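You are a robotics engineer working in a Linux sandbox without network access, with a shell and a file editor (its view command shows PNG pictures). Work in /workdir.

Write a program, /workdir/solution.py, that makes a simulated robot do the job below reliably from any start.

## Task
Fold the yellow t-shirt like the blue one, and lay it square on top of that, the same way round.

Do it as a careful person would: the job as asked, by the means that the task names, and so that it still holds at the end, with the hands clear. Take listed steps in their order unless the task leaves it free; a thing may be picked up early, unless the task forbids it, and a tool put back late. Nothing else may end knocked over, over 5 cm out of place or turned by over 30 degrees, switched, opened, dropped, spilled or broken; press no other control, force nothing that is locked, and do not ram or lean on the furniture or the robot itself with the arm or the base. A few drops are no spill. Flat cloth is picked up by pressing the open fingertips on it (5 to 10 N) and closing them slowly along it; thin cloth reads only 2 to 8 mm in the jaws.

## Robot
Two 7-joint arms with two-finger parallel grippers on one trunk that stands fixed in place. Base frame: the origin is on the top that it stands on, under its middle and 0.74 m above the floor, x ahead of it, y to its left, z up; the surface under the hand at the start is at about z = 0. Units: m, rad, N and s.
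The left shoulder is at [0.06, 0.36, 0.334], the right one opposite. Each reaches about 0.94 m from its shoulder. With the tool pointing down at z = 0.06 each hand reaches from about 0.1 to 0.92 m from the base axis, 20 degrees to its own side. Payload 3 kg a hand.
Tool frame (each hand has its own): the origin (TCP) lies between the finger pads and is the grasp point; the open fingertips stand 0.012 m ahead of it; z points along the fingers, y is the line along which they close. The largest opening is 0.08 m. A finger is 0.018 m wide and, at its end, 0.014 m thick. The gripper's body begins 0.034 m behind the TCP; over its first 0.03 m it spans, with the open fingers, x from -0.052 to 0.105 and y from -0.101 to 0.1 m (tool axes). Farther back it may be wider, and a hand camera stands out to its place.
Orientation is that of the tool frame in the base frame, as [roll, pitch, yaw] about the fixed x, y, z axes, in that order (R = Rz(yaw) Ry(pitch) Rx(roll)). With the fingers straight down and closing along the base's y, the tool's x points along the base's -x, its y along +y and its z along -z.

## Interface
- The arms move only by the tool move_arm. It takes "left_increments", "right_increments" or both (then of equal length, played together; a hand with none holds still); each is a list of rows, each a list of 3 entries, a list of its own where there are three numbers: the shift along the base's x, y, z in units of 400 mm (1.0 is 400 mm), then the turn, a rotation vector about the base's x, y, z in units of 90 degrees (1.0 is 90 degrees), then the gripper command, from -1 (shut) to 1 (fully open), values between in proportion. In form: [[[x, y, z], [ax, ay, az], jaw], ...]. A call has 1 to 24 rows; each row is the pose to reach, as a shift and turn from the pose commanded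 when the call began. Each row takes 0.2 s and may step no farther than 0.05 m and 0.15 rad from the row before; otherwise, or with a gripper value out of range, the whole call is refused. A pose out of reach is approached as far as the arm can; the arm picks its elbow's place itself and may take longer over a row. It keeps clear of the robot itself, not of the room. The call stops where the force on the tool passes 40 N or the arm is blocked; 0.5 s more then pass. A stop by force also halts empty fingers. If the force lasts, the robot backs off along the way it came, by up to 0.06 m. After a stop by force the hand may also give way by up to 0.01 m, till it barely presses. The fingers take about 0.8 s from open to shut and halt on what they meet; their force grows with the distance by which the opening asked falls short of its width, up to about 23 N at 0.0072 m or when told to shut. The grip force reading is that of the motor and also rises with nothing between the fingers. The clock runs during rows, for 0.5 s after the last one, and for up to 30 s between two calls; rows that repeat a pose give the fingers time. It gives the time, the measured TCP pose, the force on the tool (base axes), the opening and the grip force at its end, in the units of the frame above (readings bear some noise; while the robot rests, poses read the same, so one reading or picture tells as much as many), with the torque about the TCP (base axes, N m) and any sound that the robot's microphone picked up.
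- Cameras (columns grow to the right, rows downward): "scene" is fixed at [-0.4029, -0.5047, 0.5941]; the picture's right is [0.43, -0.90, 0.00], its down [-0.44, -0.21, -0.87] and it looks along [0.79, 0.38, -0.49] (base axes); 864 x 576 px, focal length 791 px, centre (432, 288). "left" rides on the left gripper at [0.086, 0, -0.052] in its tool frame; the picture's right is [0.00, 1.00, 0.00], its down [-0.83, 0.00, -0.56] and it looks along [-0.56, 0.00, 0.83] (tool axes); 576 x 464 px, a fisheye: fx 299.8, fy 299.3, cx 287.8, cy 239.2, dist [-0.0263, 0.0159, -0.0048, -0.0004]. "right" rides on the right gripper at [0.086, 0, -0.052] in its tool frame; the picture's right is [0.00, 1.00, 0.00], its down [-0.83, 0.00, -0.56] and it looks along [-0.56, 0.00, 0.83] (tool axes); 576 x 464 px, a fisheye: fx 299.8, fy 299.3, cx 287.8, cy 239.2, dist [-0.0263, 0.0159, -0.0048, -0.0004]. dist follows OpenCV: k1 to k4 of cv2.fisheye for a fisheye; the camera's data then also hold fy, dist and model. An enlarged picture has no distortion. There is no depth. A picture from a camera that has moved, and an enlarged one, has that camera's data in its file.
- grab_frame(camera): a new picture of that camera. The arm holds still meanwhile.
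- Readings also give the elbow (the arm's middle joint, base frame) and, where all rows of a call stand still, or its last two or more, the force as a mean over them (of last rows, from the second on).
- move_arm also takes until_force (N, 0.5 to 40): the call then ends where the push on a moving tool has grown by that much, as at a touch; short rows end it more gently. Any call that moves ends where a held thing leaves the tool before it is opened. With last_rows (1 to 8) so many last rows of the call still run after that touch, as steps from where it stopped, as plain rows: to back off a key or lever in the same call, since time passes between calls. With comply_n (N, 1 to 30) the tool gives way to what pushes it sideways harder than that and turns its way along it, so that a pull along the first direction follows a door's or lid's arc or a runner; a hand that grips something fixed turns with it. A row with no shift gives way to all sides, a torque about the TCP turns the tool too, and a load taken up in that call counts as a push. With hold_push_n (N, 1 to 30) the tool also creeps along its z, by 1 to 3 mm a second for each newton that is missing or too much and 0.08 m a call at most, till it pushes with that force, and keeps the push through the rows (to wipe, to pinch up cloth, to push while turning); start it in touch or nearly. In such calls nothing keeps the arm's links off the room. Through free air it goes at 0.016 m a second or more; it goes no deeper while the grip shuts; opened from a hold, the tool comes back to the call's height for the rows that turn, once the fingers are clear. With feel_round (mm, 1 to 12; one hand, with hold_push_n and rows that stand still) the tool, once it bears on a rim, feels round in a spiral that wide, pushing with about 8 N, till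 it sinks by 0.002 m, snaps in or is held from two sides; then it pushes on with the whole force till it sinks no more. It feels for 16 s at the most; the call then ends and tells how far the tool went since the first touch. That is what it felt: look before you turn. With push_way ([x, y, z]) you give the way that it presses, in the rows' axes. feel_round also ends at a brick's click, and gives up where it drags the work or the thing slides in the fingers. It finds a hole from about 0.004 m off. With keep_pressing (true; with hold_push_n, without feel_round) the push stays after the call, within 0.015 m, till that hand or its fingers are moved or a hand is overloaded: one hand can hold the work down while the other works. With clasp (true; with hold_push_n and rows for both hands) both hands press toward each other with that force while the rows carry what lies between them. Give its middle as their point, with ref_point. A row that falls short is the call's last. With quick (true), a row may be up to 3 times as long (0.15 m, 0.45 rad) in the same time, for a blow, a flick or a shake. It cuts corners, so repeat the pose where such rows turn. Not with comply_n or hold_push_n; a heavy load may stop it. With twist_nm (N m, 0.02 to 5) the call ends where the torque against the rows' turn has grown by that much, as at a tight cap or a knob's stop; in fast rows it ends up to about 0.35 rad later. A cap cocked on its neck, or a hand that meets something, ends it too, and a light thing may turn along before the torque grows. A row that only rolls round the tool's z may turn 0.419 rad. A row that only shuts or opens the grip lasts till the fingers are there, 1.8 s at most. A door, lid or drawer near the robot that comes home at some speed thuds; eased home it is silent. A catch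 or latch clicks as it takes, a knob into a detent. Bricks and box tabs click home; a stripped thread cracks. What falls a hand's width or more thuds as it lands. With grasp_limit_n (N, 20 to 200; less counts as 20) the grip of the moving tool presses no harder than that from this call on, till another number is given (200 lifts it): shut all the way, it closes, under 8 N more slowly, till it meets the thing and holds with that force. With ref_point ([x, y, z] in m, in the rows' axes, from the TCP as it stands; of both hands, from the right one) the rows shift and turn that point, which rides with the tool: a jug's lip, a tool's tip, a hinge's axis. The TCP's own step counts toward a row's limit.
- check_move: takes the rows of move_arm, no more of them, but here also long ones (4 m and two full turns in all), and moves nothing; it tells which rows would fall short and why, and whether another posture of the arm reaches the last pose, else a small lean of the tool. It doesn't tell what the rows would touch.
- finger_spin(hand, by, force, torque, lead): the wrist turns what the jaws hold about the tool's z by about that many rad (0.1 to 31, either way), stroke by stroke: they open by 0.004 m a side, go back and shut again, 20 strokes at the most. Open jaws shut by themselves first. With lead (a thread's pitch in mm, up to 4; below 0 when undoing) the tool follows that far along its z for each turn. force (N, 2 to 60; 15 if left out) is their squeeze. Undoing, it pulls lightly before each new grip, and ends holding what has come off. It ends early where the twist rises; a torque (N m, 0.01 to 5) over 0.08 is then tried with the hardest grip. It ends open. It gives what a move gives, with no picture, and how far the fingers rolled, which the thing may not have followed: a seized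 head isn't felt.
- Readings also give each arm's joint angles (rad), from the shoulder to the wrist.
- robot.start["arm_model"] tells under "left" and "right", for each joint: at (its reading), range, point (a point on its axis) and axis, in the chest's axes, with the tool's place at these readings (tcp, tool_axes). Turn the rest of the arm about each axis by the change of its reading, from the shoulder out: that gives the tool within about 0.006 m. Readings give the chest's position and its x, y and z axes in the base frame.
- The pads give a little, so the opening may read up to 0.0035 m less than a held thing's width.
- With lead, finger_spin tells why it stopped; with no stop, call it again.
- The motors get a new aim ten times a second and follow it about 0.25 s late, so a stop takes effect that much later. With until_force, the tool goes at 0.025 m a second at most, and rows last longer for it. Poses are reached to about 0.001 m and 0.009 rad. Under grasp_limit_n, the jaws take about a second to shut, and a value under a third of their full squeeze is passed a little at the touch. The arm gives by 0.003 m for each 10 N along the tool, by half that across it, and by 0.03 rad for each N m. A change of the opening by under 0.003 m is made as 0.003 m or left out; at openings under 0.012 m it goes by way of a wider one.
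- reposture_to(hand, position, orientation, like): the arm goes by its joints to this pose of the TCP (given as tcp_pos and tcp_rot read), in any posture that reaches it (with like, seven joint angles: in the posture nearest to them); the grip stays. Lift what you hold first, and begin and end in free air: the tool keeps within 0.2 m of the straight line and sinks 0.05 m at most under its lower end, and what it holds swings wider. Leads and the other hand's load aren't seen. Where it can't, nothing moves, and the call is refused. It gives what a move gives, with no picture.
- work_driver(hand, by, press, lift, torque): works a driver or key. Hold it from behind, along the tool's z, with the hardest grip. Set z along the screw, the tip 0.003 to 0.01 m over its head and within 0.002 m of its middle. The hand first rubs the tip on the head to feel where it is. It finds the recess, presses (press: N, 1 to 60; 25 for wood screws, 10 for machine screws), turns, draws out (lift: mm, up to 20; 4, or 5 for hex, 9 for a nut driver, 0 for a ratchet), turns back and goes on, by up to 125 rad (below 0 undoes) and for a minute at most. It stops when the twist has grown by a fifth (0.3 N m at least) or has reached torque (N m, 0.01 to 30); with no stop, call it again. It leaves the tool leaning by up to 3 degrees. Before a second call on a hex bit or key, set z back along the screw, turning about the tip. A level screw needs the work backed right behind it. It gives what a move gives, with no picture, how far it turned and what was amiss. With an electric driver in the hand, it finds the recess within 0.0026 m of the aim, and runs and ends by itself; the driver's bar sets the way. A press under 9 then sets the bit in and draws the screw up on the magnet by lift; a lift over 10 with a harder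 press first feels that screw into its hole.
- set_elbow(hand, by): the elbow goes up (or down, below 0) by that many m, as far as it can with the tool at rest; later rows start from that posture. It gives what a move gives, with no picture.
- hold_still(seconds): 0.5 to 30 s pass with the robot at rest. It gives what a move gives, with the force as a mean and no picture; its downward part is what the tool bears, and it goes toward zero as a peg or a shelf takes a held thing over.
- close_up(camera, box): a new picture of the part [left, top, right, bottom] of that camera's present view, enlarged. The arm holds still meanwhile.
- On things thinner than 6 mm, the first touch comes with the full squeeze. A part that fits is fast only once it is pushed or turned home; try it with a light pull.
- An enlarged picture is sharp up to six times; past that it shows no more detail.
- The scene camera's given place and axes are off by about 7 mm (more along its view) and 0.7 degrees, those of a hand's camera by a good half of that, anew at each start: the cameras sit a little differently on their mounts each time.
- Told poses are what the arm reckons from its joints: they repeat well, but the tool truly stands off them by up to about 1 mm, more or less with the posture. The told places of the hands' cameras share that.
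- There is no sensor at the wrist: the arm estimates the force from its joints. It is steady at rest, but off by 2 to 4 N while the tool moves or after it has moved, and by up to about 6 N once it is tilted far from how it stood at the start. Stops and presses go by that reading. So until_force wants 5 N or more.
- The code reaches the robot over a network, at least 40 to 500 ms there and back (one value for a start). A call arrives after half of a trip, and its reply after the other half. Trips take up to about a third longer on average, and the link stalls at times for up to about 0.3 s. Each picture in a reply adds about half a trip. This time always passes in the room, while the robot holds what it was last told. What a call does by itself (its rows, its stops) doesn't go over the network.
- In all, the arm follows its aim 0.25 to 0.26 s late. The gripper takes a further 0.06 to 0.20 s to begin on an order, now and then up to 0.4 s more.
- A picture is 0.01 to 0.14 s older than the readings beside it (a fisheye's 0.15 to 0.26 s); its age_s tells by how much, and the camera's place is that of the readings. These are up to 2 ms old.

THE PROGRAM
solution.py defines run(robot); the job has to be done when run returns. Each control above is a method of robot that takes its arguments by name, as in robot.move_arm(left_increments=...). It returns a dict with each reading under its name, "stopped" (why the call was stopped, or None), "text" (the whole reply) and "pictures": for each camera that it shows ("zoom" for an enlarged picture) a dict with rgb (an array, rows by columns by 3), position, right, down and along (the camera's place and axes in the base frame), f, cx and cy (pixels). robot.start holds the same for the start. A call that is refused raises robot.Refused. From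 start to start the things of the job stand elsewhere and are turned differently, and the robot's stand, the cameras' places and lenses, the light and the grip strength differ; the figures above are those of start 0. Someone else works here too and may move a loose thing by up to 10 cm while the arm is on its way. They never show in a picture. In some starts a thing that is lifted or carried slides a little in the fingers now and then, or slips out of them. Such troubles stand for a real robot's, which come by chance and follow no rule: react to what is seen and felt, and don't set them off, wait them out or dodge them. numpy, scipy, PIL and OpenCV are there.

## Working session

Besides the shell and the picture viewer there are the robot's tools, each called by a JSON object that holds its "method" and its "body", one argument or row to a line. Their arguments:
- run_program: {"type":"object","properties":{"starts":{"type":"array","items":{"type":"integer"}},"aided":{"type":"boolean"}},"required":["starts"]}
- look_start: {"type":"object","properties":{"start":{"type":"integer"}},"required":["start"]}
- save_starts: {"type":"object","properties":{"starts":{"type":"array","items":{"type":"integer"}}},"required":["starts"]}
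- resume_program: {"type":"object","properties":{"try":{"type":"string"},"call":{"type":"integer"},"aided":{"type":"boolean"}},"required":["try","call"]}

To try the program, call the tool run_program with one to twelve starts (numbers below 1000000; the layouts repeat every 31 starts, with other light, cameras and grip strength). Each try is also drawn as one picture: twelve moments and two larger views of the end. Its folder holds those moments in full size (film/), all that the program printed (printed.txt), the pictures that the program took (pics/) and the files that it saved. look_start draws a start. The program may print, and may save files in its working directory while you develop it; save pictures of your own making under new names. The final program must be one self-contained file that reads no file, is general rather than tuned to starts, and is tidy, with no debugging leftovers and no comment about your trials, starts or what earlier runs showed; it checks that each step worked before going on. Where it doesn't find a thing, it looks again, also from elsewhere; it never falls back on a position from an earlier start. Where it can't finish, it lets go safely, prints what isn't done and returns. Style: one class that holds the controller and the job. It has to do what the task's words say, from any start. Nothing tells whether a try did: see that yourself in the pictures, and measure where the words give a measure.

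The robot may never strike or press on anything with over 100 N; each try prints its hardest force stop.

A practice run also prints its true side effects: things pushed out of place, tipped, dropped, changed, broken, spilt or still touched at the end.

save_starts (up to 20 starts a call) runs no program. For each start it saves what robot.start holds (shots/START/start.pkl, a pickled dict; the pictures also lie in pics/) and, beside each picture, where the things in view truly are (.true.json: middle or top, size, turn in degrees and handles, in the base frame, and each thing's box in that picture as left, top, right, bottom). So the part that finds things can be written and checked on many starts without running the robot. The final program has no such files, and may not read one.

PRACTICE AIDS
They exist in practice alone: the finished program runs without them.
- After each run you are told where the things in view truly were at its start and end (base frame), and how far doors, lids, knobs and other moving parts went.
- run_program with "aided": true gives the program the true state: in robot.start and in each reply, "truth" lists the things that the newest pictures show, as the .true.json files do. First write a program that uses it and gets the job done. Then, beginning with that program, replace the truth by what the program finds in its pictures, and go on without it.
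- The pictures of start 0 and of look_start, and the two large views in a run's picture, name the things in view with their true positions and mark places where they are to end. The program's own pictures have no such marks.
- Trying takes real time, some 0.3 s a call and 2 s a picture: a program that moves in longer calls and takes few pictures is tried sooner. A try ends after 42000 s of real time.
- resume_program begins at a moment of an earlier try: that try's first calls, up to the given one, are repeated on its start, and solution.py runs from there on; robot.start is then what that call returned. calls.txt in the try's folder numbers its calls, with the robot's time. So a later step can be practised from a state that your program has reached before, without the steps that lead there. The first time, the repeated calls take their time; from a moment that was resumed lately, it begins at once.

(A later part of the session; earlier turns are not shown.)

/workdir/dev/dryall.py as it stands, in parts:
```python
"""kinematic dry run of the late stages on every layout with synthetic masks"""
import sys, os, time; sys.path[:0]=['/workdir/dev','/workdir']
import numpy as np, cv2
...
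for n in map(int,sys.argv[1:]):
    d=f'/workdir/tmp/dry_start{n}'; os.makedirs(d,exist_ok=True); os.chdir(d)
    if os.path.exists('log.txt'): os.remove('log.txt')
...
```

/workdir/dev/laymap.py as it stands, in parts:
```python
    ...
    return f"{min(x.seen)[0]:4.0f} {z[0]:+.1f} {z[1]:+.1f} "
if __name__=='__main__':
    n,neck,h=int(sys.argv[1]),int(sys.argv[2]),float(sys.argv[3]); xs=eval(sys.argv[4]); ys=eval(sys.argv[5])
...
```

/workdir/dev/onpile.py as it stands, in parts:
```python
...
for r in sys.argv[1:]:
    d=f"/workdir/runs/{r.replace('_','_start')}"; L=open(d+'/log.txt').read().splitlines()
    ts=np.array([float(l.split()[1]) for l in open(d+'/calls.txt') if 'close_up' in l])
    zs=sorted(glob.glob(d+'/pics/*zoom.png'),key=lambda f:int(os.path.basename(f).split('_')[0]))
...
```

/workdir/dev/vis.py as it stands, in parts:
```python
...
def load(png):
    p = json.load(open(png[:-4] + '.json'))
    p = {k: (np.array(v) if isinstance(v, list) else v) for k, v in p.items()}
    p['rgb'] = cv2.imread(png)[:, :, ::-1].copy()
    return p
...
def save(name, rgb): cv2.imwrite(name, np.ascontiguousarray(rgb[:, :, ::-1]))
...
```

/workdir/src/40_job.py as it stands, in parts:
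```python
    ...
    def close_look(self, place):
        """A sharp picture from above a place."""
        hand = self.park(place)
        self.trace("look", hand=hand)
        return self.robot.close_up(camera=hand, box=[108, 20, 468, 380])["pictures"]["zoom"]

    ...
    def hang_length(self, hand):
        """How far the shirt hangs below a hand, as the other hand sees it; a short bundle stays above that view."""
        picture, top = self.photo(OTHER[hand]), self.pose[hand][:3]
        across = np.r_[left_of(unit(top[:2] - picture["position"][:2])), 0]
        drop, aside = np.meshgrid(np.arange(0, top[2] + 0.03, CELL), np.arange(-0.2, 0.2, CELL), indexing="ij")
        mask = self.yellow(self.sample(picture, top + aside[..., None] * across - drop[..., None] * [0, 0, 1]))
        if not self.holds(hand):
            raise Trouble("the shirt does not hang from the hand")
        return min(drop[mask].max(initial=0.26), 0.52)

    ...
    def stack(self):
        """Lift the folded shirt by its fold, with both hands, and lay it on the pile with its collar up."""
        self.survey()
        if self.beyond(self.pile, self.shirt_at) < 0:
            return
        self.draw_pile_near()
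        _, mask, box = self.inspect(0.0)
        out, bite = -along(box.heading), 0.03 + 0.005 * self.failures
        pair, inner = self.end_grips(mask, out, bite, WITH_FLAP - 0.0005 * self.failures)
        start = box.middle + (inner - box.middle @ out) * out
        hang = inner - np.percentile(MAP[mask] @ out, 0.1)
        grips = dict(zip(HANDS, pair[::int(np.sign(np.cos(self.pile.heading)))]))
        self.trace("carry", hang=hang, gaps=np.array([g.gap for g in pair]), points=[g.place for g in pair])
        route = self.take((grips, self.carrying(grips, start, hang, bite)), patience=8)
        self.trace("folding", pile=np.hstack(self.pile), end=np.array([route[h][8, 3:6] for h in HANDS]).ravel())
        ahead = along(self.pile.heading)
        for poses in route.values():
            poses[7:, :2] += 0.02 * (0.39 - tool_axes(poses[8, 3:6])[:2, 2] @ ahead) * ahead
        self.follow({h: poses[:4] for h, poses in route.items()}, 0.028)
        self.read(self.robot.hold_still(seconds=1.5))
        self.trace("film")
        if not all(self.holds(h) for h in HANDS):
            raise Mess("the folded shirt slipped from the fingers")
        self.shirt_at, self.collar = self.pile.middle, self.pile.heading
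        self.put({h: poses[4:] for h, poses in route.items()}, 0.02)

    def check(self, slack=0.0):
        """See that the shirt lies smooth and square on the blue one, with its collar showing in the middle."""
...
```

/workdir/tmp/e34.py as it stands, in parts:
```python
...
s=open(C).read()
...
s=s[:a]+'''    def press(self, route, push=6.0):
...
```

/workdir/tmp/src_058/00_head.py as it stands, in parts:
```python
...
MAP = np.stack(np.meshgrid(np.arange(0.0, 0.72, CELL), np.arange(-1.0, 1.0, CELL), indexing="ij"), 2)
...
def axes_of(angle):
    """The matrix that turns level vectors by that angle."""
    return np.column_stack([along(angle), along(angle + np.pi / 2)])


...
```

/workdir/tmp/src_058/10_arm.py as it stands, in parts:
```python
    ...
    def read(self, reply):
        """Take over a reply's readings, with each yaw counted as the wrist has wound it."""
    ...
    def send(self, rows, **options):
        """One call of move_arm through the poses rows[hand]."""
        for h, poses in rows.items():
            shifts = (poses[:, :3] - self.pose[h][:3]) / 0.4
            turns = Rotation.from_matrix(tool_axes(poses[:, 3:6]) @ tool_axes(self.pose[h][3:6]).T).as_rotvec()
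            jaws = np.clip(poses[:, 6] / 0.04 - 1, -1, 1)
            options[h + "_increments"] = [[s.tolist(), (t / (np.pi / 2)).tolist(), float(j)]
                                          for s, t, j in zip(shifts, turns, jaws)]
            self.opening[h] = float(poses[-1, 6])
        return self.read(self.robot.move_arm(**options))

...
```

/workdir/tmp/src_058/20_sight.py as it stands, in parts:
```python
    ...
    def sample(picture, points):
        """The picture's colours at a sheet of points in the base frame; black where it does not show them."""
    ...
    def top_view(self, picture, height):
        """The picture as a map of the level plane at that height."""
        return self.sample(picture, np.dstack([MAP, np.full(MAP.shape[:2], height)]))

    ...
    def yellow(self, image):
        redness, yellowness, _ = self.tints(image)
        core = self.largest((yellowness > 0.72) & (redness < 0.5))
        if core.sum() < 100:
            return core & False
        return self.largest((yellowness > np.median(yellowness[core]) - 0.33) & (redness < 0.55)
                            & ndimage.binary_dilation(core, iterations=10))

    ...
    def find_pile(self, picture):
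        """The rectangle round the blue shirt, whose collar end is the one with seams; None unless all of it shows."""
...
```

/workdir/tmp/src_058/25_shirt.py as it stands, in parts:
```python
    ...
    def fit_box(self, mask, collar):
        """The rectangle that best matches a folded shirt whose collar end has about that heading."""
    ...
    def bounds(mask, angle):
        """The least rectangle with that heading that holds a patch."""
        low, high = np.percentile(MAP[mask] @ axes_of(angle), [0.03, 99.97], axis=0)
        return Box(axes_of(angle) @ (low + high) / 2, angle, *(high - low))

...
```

```bash
cd /workdir; cat dev/build.sh; cat > dev/review.py <<'EOF'
"""review.py RUN_START... : packet before and after each carry with the check's measures"""
import sys,re; sys.path[:0]=['/workdir/dev','/workdir/tmp']
import numpy as np, cv2, glob, vis, os
open('/workdir/tmp/traced.py','w').write(''.join(open(f).read() for f in sorted(glob.glob('/workdir/src/[0-4]*.py'))))
from traced import *
np.set_printoptions(precision=3,suppress=True,linewidth=200)
class X(ShirtFolder):
    def __init__(s): s.out={}
    def trace(s,*w,**k):
        k.pop('lines',0); s.out[w[0]]=k
    def look(s,height=.004): return s.p,s.yellow(s.top_view(s.p,height))
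    def inspect(s,level,slack=0):
        try: return super().inspect(level,slack)
        except Mess: s.out['bad']=1; p,m=s.look(level+.01); return p,m,s.fit_box(m,s.collar)
def crop(x,p,mid,head,z,lab,box=None,R=.16,N=300):
    g=np.stack(np.meshgrid(np.linspace(R,-R,N),np.linspace(R,-R,N),indexing='ij'),2)@axes_of(head).T+mid
    im=np.ascontiguousarray(x.sample(p,np.dstack([g,np.full(g.shape[:2],z)]))[...,::-1]); cv2.putText(im,lab,(4,14),0,.45,(255,0,255),1)
    if box is not None:
        h=(np.array([box.width,box.length])/2/R*N/2).astype(int); cv2.rectangle(im,tuple(N//2-h),tuple(N//2+h),(255,255,0),1)
    return im
if __name__=='__main__':
  ims=[]
  for r in sys.argv[1:]:
    d=f"/workdir/runs/{r.replace('_','_start')}"; x=X(); x.pile=None
    calls=[l.split() for l in open(d+'/calls.txt')]
    zs=[int(c[0]) for c in calls if c[3]=='close_up']
    holds=[int(c[0]) for i,c in enumerate(calls) if c[3]=='hold_still' and float(c[1])-float(calls[i-1][1])>1.45 and calls[i-1][3]=='move_arm' and all(k[3]=='move_arm' for k in calls[i+1:i+4])]
    def pic(n): return vis.load(glob.glob(f'{d}/pics/{n:03d}_zoom.png')[0])
    for h in holds:
        before=[z for z in zs if z<h]; after=[z for z in zs if z>h]
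        if not after: continue
        for z in before[::-1][:8]:
            pl=x.find_pile(pic(z))
            if pl and abs(pic(z)['position'][1]-pl.middle[1])<.2: x.pile=pl; break
        if x.pile is None: continue
        x.p=pic(after[0]); m=x.look(.045)[1]
        if not m.any() or np.linalg.norm(MAP[m].mean(0)-x.pile.middle)>.09: continue
        pb=pic(before[-1]); mb=x.yellow(x.top_view(pb,.01)); best=None
        for a in (np.pi/2,-np.pi/2):
            b=x.fit_box(mb,a)
        # collar heading of the packet: the strip's collar end is where the earlier strip ended
        ps=[z for z in before[::-1] if np.ptp(MAP[x.yellow(x.top_view(pic(z),.006))][:,1],axis=0)>.36][:1] if 0 else []
        for z in before[::-1]:
            ms=x.yellow(x.top_view(pic(z),.006))
            if ms.any() and np.ptp(MAP[ms][:,1])>.37: ps=z; break
        sb=x.fit_box(ms,np.pi/2)
        x.out={}; x.collar=x.pile.heading
        try: x.check(); res='OK'
        except Mess as e: res=str(e)
        o=x.out; c=o['check']; bb=x.bounds(mb,b.heading)
        print(f"{r} {after[0]:4d} t={calls[h][1]} head={x.pile.heading:.2f} pile={np.array(x.pile[2:])} strip={np.array(sb[2:])} pre={np.array(b[2:])}/{np.array(bb[2:])} | box={o['packet']['box'][3:]} over={o['packet']['over']:.3f} fill={o['packet']['fill']:.3f} size={c['size']} front={c['front']:.2f} off={c['offset']} bare={c['bare']:.3f} miss={c['miss']:.3f} rough={c['rough']:.3f} turn={c['turn']:.2f} shift={o['square']['shift']} {'NOTNEAT ' if 'bad' in o else ''}{res}",flush=True)
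        ims.append(np.vstack([crop(x,pic(ps),sb.middle,0,.006,f'{r} {ps}',R=.24)[60:240],crop(x,pb,b.middle,0,.01,f'{r} {before[-1]}')[30:270],crop(x,x.p,x.pile.middle,x.pile.heading,.045,f"{r[4:]} {after[0]} {'NEAT!' if 'bad' in o else ''}{res[-18:]}",x.pile)]))
  np.save('tmp/review.npy',np.array(ims))
  for k in range(0,len(ims),12):
    part=ims[k:k+12]; part+=[ims[0]*0]*(-len(part)%6)
    cv2.imwrite(f'tmp/r{k//12}.png',np.vstack([np.hstack(part[i:i+6]) for i in range(0,len(part),6)]))
EOF
time python dev/review.py 058_193 058_197 058_192 058_195 058_200 058_201 058_194 058_196 058_198 058_199 058_202 058_203
```

```text
#!/bin/sh
# build.sh [experiment.py]: core for offline tests, and solution.py
cd /workdir; cat src/[0-9]*.py > tmp/core.py
[ -n "$1" ] && cat tmp/core.py dev/devbase.py "$1" > solution.py && python -m py_compile solution.py
trueTraceback (most recent call last):
  File "/workdir/dev/review.py", line 33, in <module>
    pl=x.find_pile(pic(z))
                   ~~~^^^
  File "/workdir/dev/review.py", line 28, in pic
    def pic(n): return vis.load(glob.glob(f'{d}/pics/{n:03d}_zoom.png')[0])
                                ~~~~~~~~~~~~~~~~~~~~~~~~~~~~~~~~~~~~~~~^^^
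IndexError: list index out of range

real	0m2.327s
user	0m0.780s
sys	0m0.279s
```

```bash
cd /workdir; ls runs/058_start193/pics | grep png | sort -n | head -30 | tr '\n' ' '; echo; grep -E "close_up|grab" runs/058_start193/calls.txt | head -30 | awk '{print $1,$4}' | tr '\n' ' '; ls runs/058_start193/pics | grep png | sort -n | tail -5;  grep -E "close_up|grab" runs/058_start193/calls.txt | tail -5; grep -cE "close_up|grab" runs/058_start193/calls.txt; grep -c close_up runs/058_start193/calls.txt; ls runs/058_start193/pics | grep -c zoom.png
```

```text
000_left.png 000_right.png 000_scene.png 002_left.png 003_right.png 006_zoom.png 015_right.png 018_right.png 028_left.png 030_left.png 046_left.png 047_right.png 048_zoom.png 068_zoom.png 083_zoom.png 097_zoom.png 108_zoom.png 120_left.png 121_right.png 128_left.png 129_right.png 131_zoom.png 133_zoom.png 136_left.png 137_right.png 140_zoom.png 147_right.png 149_right.png 157_left.png 159_left.png 
2 grab_frame 3 grab_frame 5 close_up 12 grab_frame 14 grab_frame 21 grab_frame 23 grab_frame 34 grab_frame 35 grab_frame 36 close_up 51 close_up 63 close_up 74 close_up 83 close_up 93 grab_frame 94 grab_frame 100 grab_frame 101 grab_frame 103 close_up 105 close_up 108 grab_frame 109 grab_frame 111 close_up 117 grab_frame 119 grab_frame 126 grab_frame 128 grab_frame 142 grab_frame 143 grab_frame 144 close_up 1467_left.png
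1468_right.png
1470_zoom.png
1473_zoom.png
1485_zoom.png
1391 4116.0 s grab_frame
1392 4116.2 s grab_frame
1394 4118.8 s close_up
1397 4125.8 s close_up
1409 4179.1 s close_up
260
88
88
```

```bash
cd /workdir; python - <<'EOF'
s=open('dev/review.py').read()
s=s.replace("""    def pic(n): return vis.load(glob.glob(f'{d}/pics/{n:03d}_zoom.png')[0])""","""    files=dict(zip(zs,sorted(glob.glob(d+'/pics/*_zoom.png'),key=lambda f:int(os.path.basename(f).split('_')[0]))))
    def pic(n): return vis.load(files[n])""")
open('dev/review.py','w').write(s)
EOF
time python dev/review.py 058_193 058_197 058_192 058_195 058_200 058_201 058_194 058_196 058_198 058_199 058_202 058_203 | tee tmp/review058.txt
```

```text
Traceback (most recent call last):
  File "/workdir/dev/review.py", line 49, in <module>
    try: x.check(); res='OK'
         ~~~~~~~^^
  File "/workdir/tmp/traced.py", line 1287, in check
    picture, mask, box = self.inspect(PILE_TOP - 0.005, slack)
                         ~~~~~~~~~~~~^^^^^^^^^^^^^^^^^^^^^^^^^
  File "/workdir/dev/review.py", line 13, in inspect
    try: return super().inspect(level,slack)
                ~~~~~~~~~~~~~~~^^^^^^^^^^^^^
  File "/workdir/tmp/traced.py", line 1214, in inspect
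    self.trace("packet", box=np.hstack(box), over=over, fill=fill, lines=[self.rim_of(box), self.rim_of(self.pile)])
                                                                          ^^^^^^^^^^^
AttributeError: 'X' object has no attribute 'rim_of'. Did you mean: 'tip_of'?

real	0m1.745s
user	0m1.386s
sys	0m0.177s
```

```bash
cd /workdir; sed -i 's/    def __init__(s): s.out={}/    def __init__(s): s.out={}\n    def rim_of(s,b): return None/' dev/review.py; time python dev/review.py 058_193 058_197 058_192 058_195 058_200 058_201 058_194 058_196 058_198 058_199 058_202 058_203 | tee tmp/review058.txt
```

```text
058_193  288 t=849.1 head=-3.02 pile=[0.212 0.175] strip=[0.42  0.153] pre=[0.203 0.159]/[0.214 0.164] | box=[0.204 0.162] over=0.012 fill=1.012 size=[0.217 0.177] front=0.86 off=[-0.002 -0.001] bare=0.014 miss=0.025 rough=0.147 turn=0.06 shift=[0.02  0.004] the shirt does not lie square on the pile
058_193  427 t=1299.2 head=-3.02 pile=[0.212 0.175] strip=[0.413 0.155] pre=[0.196 0.168]/[0.205 0.172] | box=[0.199 0.18 ] over=0.013 fill=1.002 size=[0.221 0.19 ] front=0.40 off=[-0.006  0.015] bare=0.000 miss=0.012 rough=0.187 turn=-0.03 shift=[ 0.001 -0.006] the shirt does not lie smooth
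058_193  751 t=2249.4 head=-2.97 pile=[0.213 0.175] strip=[0.417 0.156] pre=[0.209 0.158]/[0.216 0.162] | box=[0.203 0.156] over=0.022 fill=1.019 size=[0.226 0.171] front=0.20 off=[ 0.017 -0.019] bare=0.009 miss=0.014 rough=0.153 turn=0.04 shift=[0.006 0.007] NOTNEAT the collar does not show in the middle
058_193 1092 t=3219.0 head=-2.92 pile=[0.212 0.175] strip=[0.413 0.155] pre=[0.203 0.163]/[0.208 0.181] | box=[0.214 0.184] over=0.013 fill=1.002 size=[0.228 0.197] front=0.90 off=[ 0.003 -0.018] bare=0.000 miss=0.025 rough=0.110 turn=0.00 shift=[-0.011  0.014] the collar does not show in the middle
058_193 1224 t=3628.2 head=-2.91 pile=[0.212 0.175] strip=[0.419 0.162] pre=[0.201 0.171]/[0.213 0.177] | box=[0.207 0.183] over=0.010 fill=1.002 size=[0.222 0.193] front=0.87 off=[ 0.003 -0.009] bare=0.006 miss=0.024 rough=0.153 turn=0.06 shift=[0.009 0.014] the shirt does not lie smooth
058_193 1409 t=4169.0 head=-2.91 pile=[0.212 0.175] strip=[0.42 0.16] pre=[0.204 0.171]/[0.217 0.179] | box=[0.197 0.18 ] over=0.010 fill=1.003 size=[0.209 0.191] front=0.68 off=[0.002 0.008] bare=0.018 miss=0.021 rough=0.201 turn=0.01 shift=[0.017 0.013] the shirt is not of the blue one's size
058_197  147 t=373.9 head=-0.49 pile=[0.218 0.179] strip=[0.424 0.165] pre=[0.209 0.177]/[0.216 0.181] | box=[0.221 0.18 ] over=0.011 fill=1.013 size=[0.233 0.188] front=0.17 off=[-0.019  0.013] bare=0.000 miss=0.016 rough=0.090 turn=-0.06 shift=[-0.006  0.006] the collar does not show in the middle
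058_197  951 t=2612.4 head=-0.49 pile=[0.217 0.179] strip=[0.418 0.168] pre=[0.204 0.177]/[0.214 0.184] | box=[0.219 0.181] over=0.010 fill=1.010 size=[0.231 0.197] front=0.40 off=[ 0.002 -0.005] bare=0.016 miss=0.029 rough=0.121 turn=-0.02 shift=[-0.022  0.013] the shirt does not lie square on the pile
058_197 1473 t=4081.3 head=-0.49 pile=[0.217 0.179] strip=[0.421 0.169] pre=[0.203 0.177]/[0.215 0.191] | box=[0.215 0.18 ] over=0.012 fill=1.002 size=[0.23  0.196] front=0.41 off=[-0.002 -0.015] bare=0.018 miss=0.028 rough=0.125 turn=-0.08 shift=[0.023 0.015] the shirt does not lie square on the pile
058_192  307 t=752.9 head=0.64 pile=[0.214 0.176] strip=[0.423 0.155] pre=[0.208 0.166]/[0.219 0.176] | box=[0.214 0.172] over=0.009 fill=1.001 size=[0.226 0.184] front=0.09 off=[ 0.011 -0.017] bare=0.000 miss=0.017 rough=0.119 turn=-0.02 shift=[-0.003  0.013] the collar does not show in the middle
058_192  557 t=1395.0 head=0.65 pile=[0.215 0.176] strip=[0.423 0.169] pre=[0.205 0.178]/[0.215 0.184] | box=[0.224 0.174] over=0.015 fill=1.017 size=[0.238 0.193] front=0.64 off=[ 0.006 -0.011] bare=0.000 miss=0.023 rough=0.119 turn=0.15 shift=[-0.003 -0.009] NOTNEAT OK
058_192  712 t=1841.0 head=0.64 pile=[0.214 0.176] strip=[0.419 0.166] pre=[0.204 0.176]/[0.217 0.184] | box=[0.228 0.18 ] over=0.013 fill=1.012 size=[0.237 0.2  ] front=0.61 off=[-0.002  0.006] bare=0.000 miss=0.014 rough=0.111 turn=-0.00 shift=[-0.002 -0.002] OK
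058_195  141 t=433.3 head=-3.00 pile=[0.215 0.177] strip=[0.426 0.165] pre=[0.205 0.179]/[0.212 0.183] | box=[0.218 0.185] over=0.015 fill=1.012 size=[0.225 0.207] front=0.71 off=[-0.003  0.004] bare=0.000 miss=0.026 rough=0.071 turn=-0.03 shift=[-0.005  0.011] the shirt does not lie square on the pile
058_195  291 t=857.2 head=-3.00 pile=[0.215 0.177] strip=[0.42 0.16] pre=[0.202 0.17 ]/[0.21 0.18] | box=[0.218 0.177] over=0.008 fill=1.011 size=[0.227 0.189] front=0.72 off=[ 0.003 -0.007] bare=0.000 miss=0.012 rough=0.093 turn=-0.00 shift=[-0.005  0.006] OK
058_200  801 t=2187.9 head=0.16 pile=[0.214 0.176] strip=[0.417 0.157] pre=[0.206 0.162]/[0.214 0.167] | box=[0.201 0.189] over=0.014 fill=1.007 size=[0.213 0.213] front=0.64 off=[-0.005  0.   ] bare=0.010 miss=0.022 rough=0.122 turn=0.04 shift=[ 0.012 -0.004] the shirt is not of the blue one's size
058_200 1106 t=3073.5 head=0.16 pile=[0.215 0.176] strip=[0.413 0.158] pre=[0.2   0.168]/[0.212 0.177] | box=[0.211 0.172] over=0.013 fill=1.015 size=[0.22  0.189] front=0.88 off=[-0.002  0.004] bare=0.000 miss=0.009 rough=0.092 turn=0.04 shift=[-0.002 -0.002] OK
058_201  120 t=369.7 head=2.81 pile=[0.215 0.177] strip=[0.425 0.154] pre=[0.212 0.159]/[0.218 0.167] | box=[0.203 0.162] over=0.009 fill=1.012 size=[0.215 0.171] front=0.67 off=[0.002 0.008] bare=0.016 miss=0.017 rough=0.120 turn=0.01 shift=[0.01  0.014] the shirt is not of the blue one's size
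058_201  614 t=1840.2 head=2.79 pile=[0.215 0.177] strip=[0.418 0.153] pre=[0.205 0.16 ]/[0.213 0.166] | box=[0.211 0.164] over=0.010 fill=1.017 size=[0.222 0.175] front=0.76 off=[ 0.008 -0.002] bare=0.013 miss=0.014 rough=0.088 turn=-0.00 shift=[0.002 0.013] OK
058_194  243 t=717.4 head=-2.92 pile=[0.224 0.185] strip=[0.419 0.169] pre=[0.202 0.177]/[0.21  0.184] | box=[0.215 0.189] over=0.008 fill=1.015 size=[0.226 0.2  ] front=0.72 off=[-0.001 -0.001] bare=0.015 miss=0.017 rough=0.117 turn=-0.00 shift=[-0.016  0.007] OK
058_196  159 t=463.5 head=0.03 pile=[0.217 0.179] strip=[0.428 0.163] pre=[0.211 0.172]/[0.222 0.18 ] | box=[0.212 0.172] over=0.012 fill=1.020 size=[0.224 0.182] front=0.47 off=[-0.001 -0.007] bare=0.004 miss=0.015 rough=0.120 turn=-0.06 shift=[0.009 0.006] OK
058_198  146 t=395.2 head=0.60 pile=[0.22 0.18] strip=[0.419 0.169] pre=[0.202 0.172]/[0.21 0.18] | box=[0.222 0.17 ] over=0.009 fill=1.013 size=[0.232 0.184] front=0.70 off=[-0.006  0.003] bare=0.000 miss=0.008 rough=0.127 turn=0.05 shift=[-0.002 -0.003] OK
058_199  473 t=1274.7 head=-0.14 pile=[0.215 0.177] strip=[0.416 0.161] pre=[0.202 0.168]/[0.211 0.175] | box=[0.217 0.176] over=0.012 fill=0.993 size=[0.231 0.193] front=0.71 off=[0.001 0.016] bare=0.000 miss=0.016 rough=0.101 turn=-0.09 shift=[-0.005  0.005] OK
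058_202  351 t=1006.0 head=-3.03 pile=[0.216 0.178] strip=[0.424 0.166] pre=[0.211 0.176]/[0.224 0.181] | box=[0.214 0.178] over=0.010 fill=1.021 size=[0.227 0.189] front=0.76 off=[ 0.004 -0.002] bare=0.000 miss=0.010 rough=0.080 turn=-0.02 shift=[-0.001 -0.004] OK
058_203  121 t=366.6 head=-2.94 pile=[0.211 0.174] strip=[0.415 0.162] pre=[0.198 0.164]/[0.204 0.168] | box=[0.213 0.173] over=0.008 fill=1.019 size=[0.223 0.184] front=0.75 off=[-0.005  0.007] bare=0.000 miss=0.013 rough=0.055 turn=-0.03 shift=[-0.007 -0.   ] OK
real	0m32.088s
user	0m18.697s
sys	0m2.382s
```

View /workdir/tmp/r0.png

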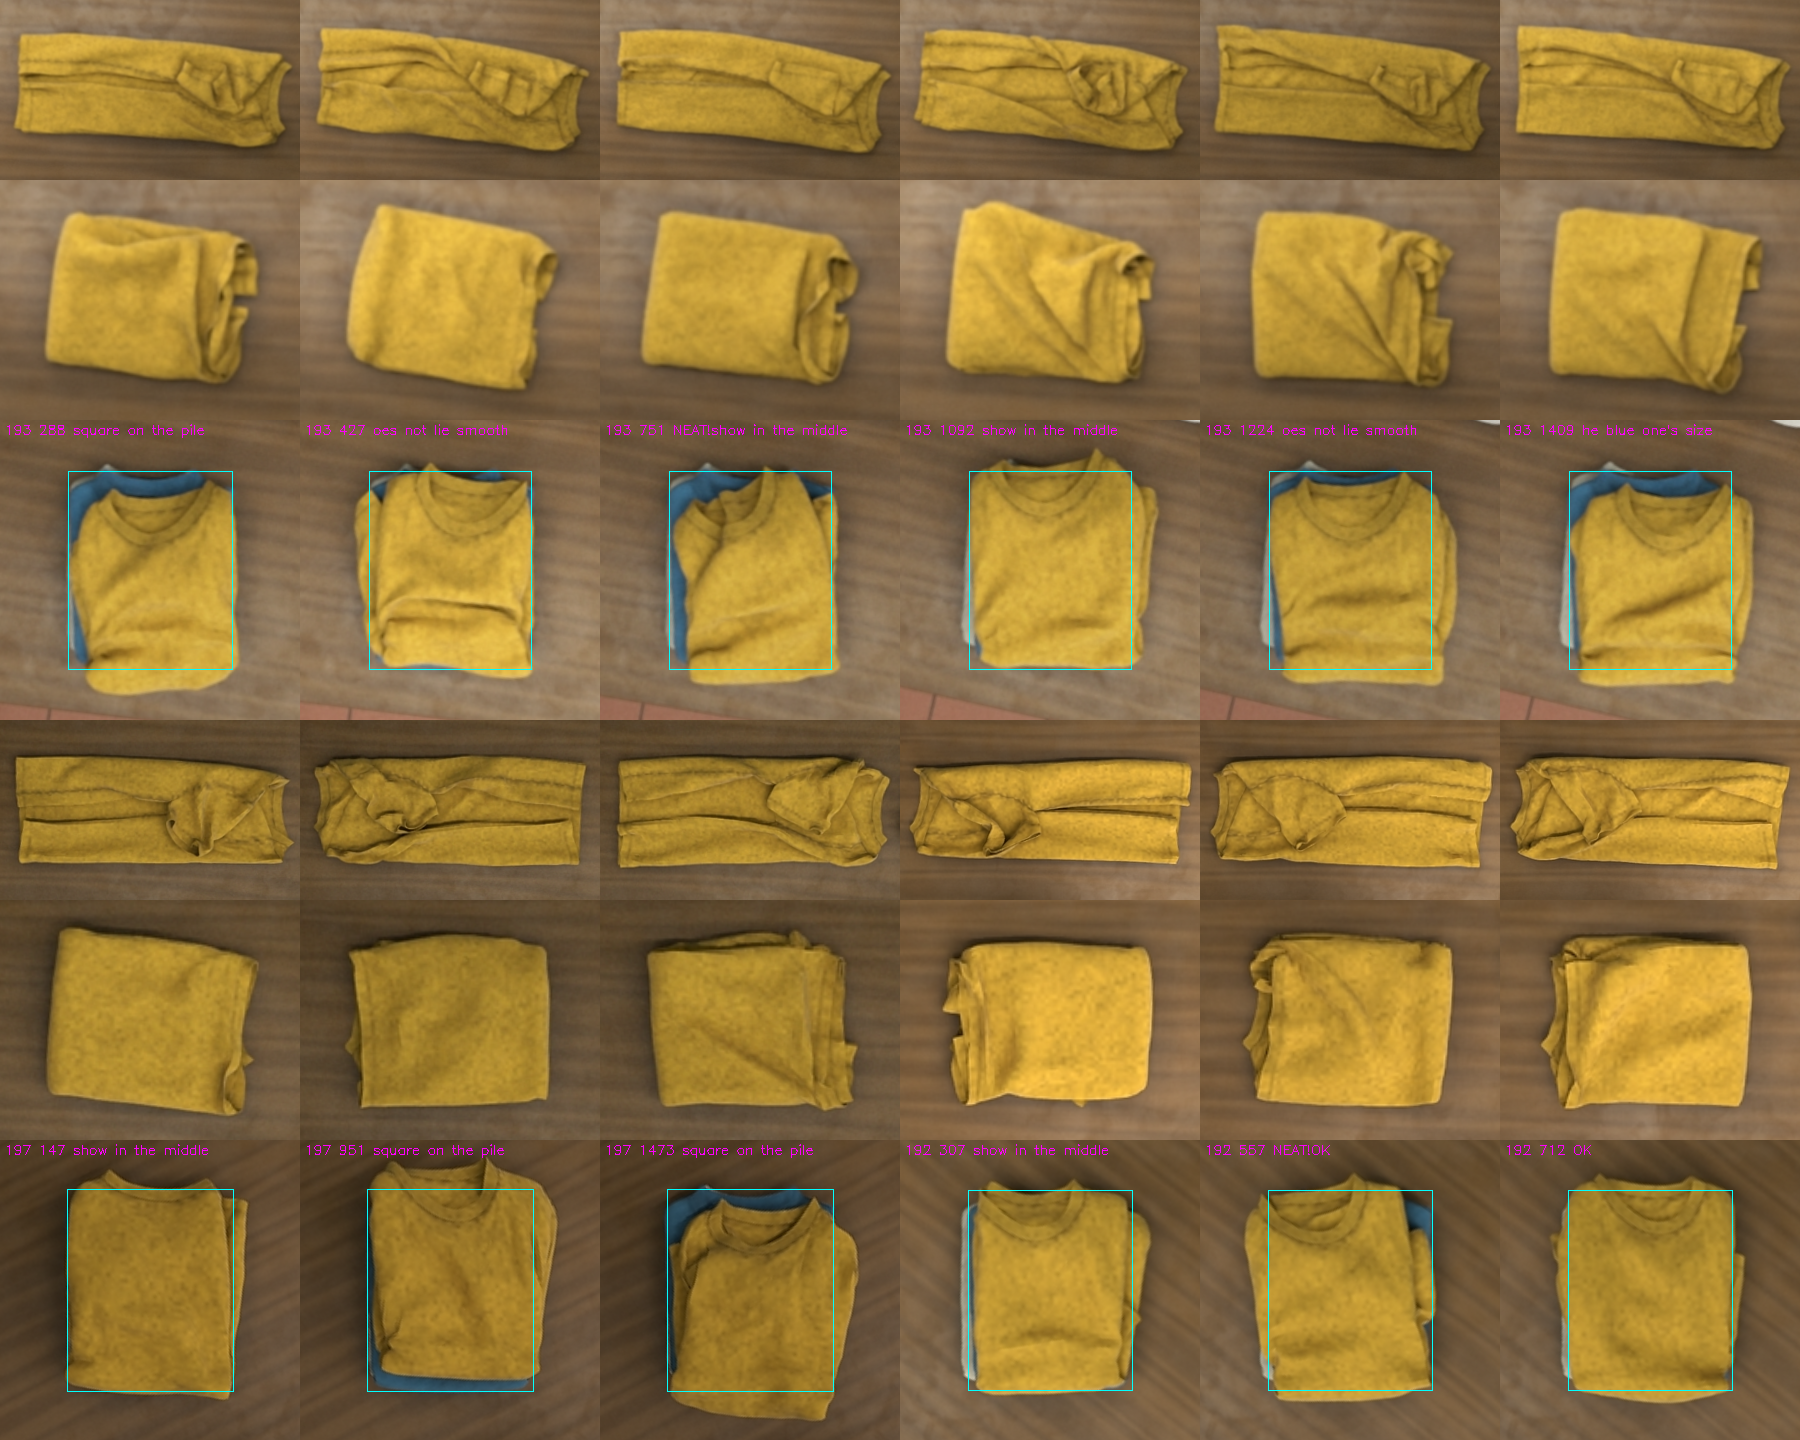

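View /workdir/tmp/r1.png

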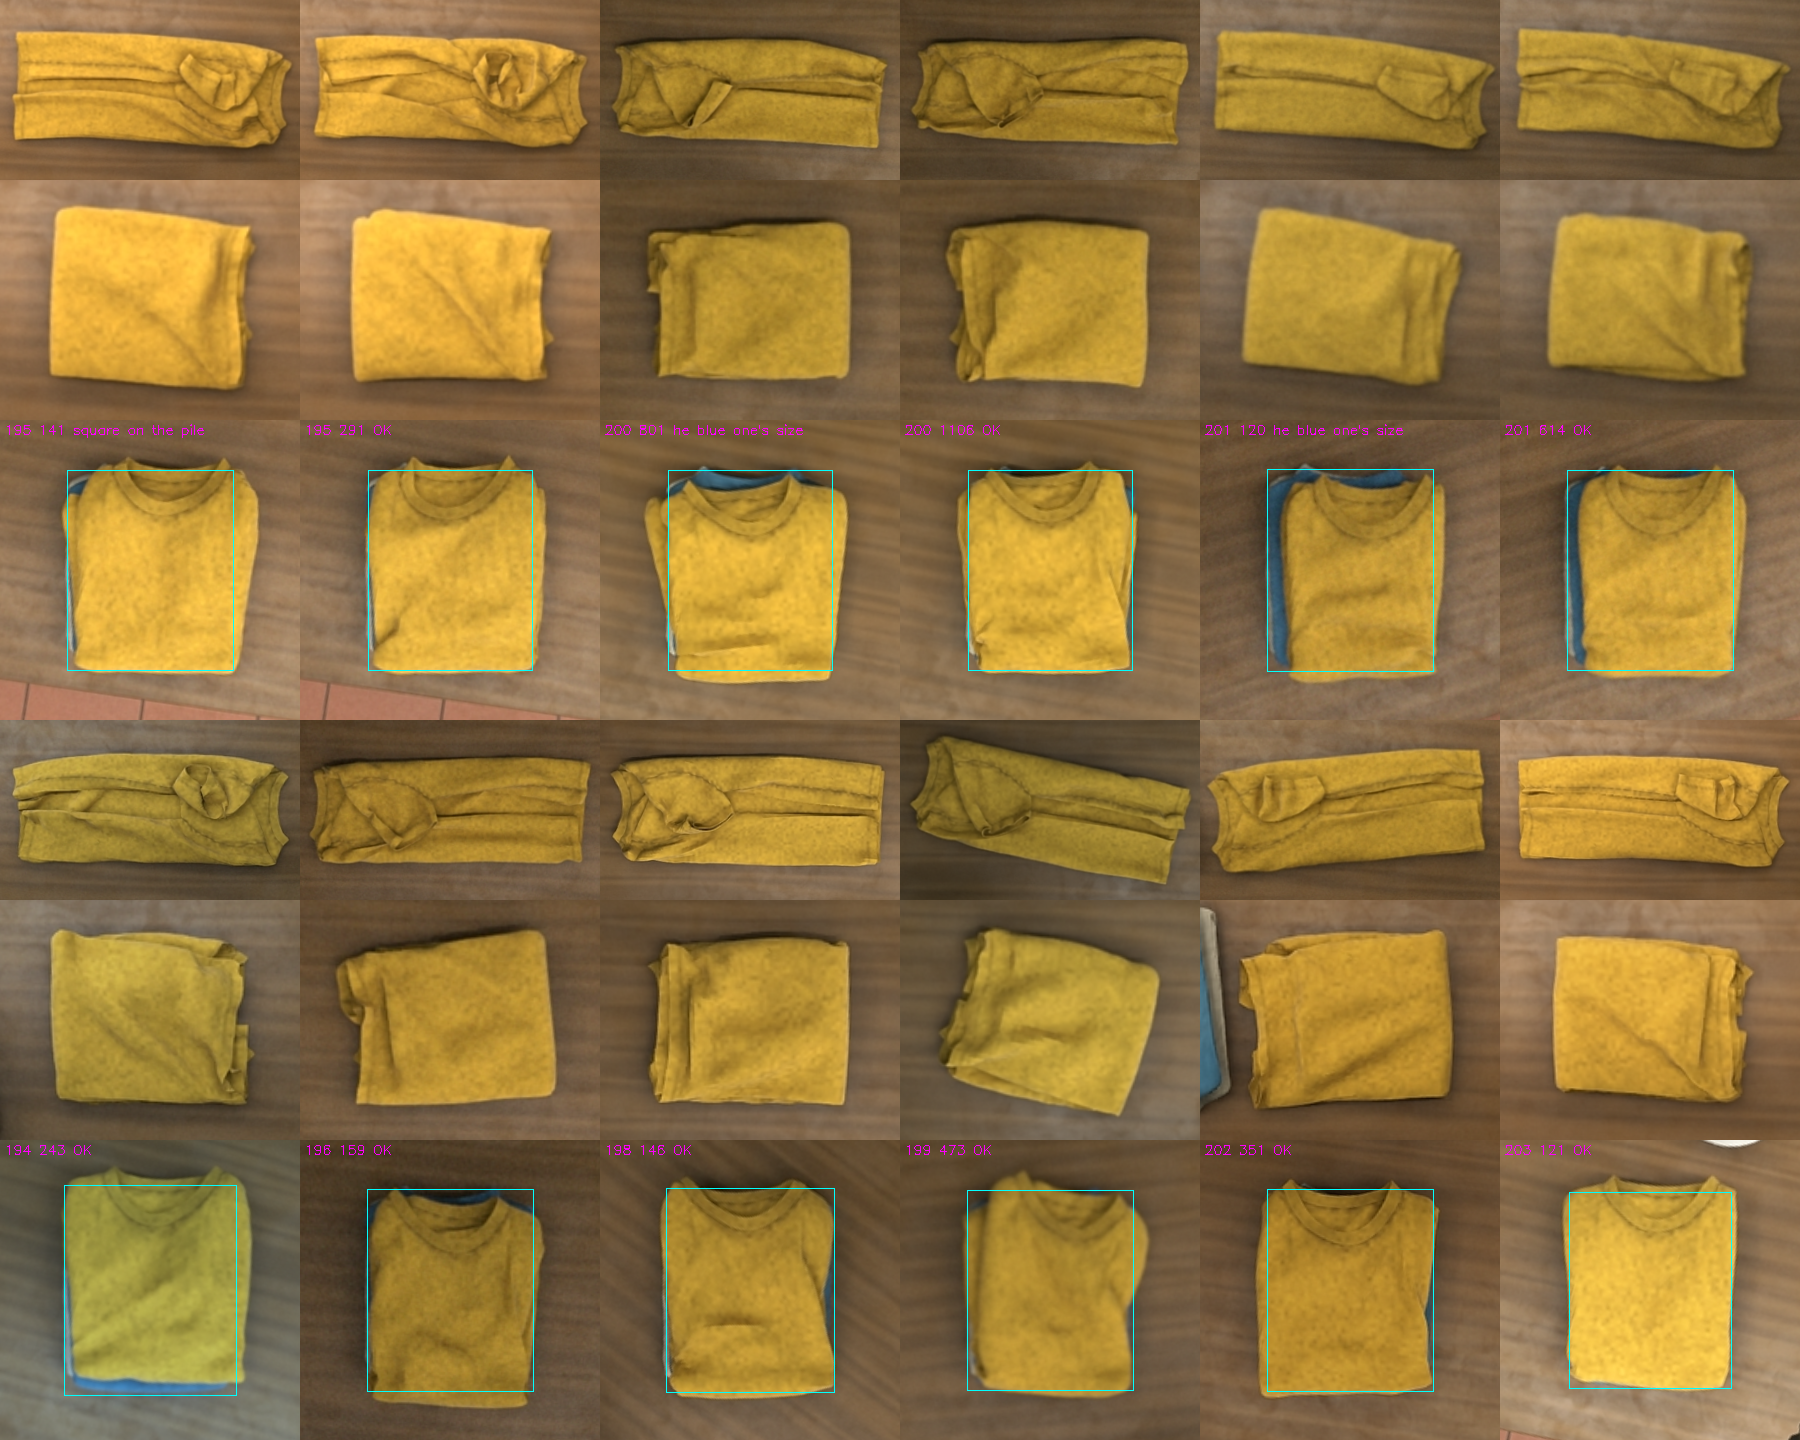

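```bash
cd /workdir; ls runs | sed 's/_start/ /' | awk '{a[$1]=a[$1]" "$2} END{for(k in a) print k":"a[k]}' | sort | tail -32; grep -l "def square\|def nudge\|def smooth\|def pat" runs/*/solution.py | sed 's/_start.*//' | uniq | tr '\n' ' '; ls tmp | head -100 | tr '\n' ' '; cat shots/0/pics/*scene.true.json 2>/dev/null | head -c 1500
```

```text
027: 3
028: 11 12 13 22 5 8
029: 0 1 10 11 2 3 4 5 6 7 8 9
030: 12 13 14 15 16 17 18 19 20 21
031: 22 23 24 25 26 27 28 29 30
032: 31 42 43 45 50 59
033: 33 40 47 55 56 60
034: 37 44 73 86 90 91
035: 104 64 68 74 75 76
036: 105 106 107 93 95 99
037: 137 51 57 62 63 65 69 71 72 78 84 89
038: 62
039: 62
040: 62
041: 62
042: 62
043: 62
044: 62
045: 62
046: 62
047: 62
048: 62
049: 62
050: 62
051: 62
052: 62
053: 62
054: 101 103 108 111 112 114 116 121 130 136 97 98
055: 0 10 12 14 19 6
056: 0 10 12 19 20 6
057: 124 134 143 152 161 167
058: 192 193 194 195 196 197 198 199 200 201 202 203
runs/021 runs/022 runs/023 runs/024 runs/025 runs/026 runs/027 runs/029 runs/030 runs/031 runs/032 runs/033 runs/034 runs/035 runs/036 runs/037 runs/038 runs/039 runs/040 runs/041 runs/042 runs/043 runs/044 runs/045 runs/046 runs/047 runs/048 runs/049 runs/050 runs/051 runs/052 runs/053 runs/054 runs/055 runs/056 a.png a.txt b.png b.txt bg c.png c1.py c2.py carryA.txt core.py d1.txt d2.txt dry1.txt dry_start0 dry_start1 dry_start10 dry_start11 dry_start12 dry_start13 dry_start14 dry_start15 dry_start16 dry_start17 dry_start18 dry_start19 dry_start2 dry_start20 dry_start21 dry_start22 dry_start23 dry_start24 dry_start25 dry_start26 dry_start27 dry_start28 dry_start29 dry_start3 dry_start30 dry_start4 dry_start5 dry_start6 dry_start7 dry_start8 dry_start9 e.py e24.py e24b.py e30.py e31.py e32.py e33.py e34.py e54.py e55.py e56.py ed1.py ed2.py ed28.py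 ed29.py ed3.py ed30.py ed57.py ed57b.py ed58.py ed58b.py far.py far.txt final_058.py l.txt layouts.png m.png m1.png m2.png m3.png multi.py necks.pkl o1 o2 p1.py p2.py p3.py pilefit.py piles.py r0.png r1.png review.npy review058.txt rights0.png rights1.png scenes0.png scenes1.png sl slants.pkl smoke.py sol_keep.py src_021 src_022 src_023 src_024 src_025 {"time_s": 0.0, "things": [{"name": "yellow t-shirt", "centre": [0.261, -0.151, 0.022], "corners": [[0.161, -0.201, 0.015], [0.293, -0.241, 0.016], [0.353, -0.089, 0.011], [0.173, -0.057, 0.005]], "top_z": 0.065, "own_corners": [[0.22, -0.189, 0.003], [0.263, -0.144, 0.002], [0.311, -0.2, 0.001], [0.184, -0.055, 0.002]], "lies_open": 0.22, "neck": [0.294, -0.104, 0.002], "box": [285, 348, 458, 477]}, {"name": "folded blue t-shirt", "centre": [0.232, -0.598, 0.031], "size": [0.189, 0.229, 0.021], "yaw": -87.0, "tilt": 0, "foot_top_z": [0.021, 0.042], "box": [703, 447, 864, 576]}, {"name": "folded white t-shirt", "centre": [0.244, -0.592, 0.01], "size": [0.189, 0.229, 0.021], "yaw": -89.0, "tilt": 0, "foot_top_z": [-0.002, 0.022], "box": [689, 458, 710, 576]}]}
```

```bash
cd /workdir; for f in runs/04[4-9]*/log.txt runs/05*/log.txt; do grep -E "^\S* *\S* *(square|check) " $f | sed "s|^|$(echo $f | cut -d/ -f2) |" | cut -c1-200; done | tail -70
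```

```text
(no output)
```

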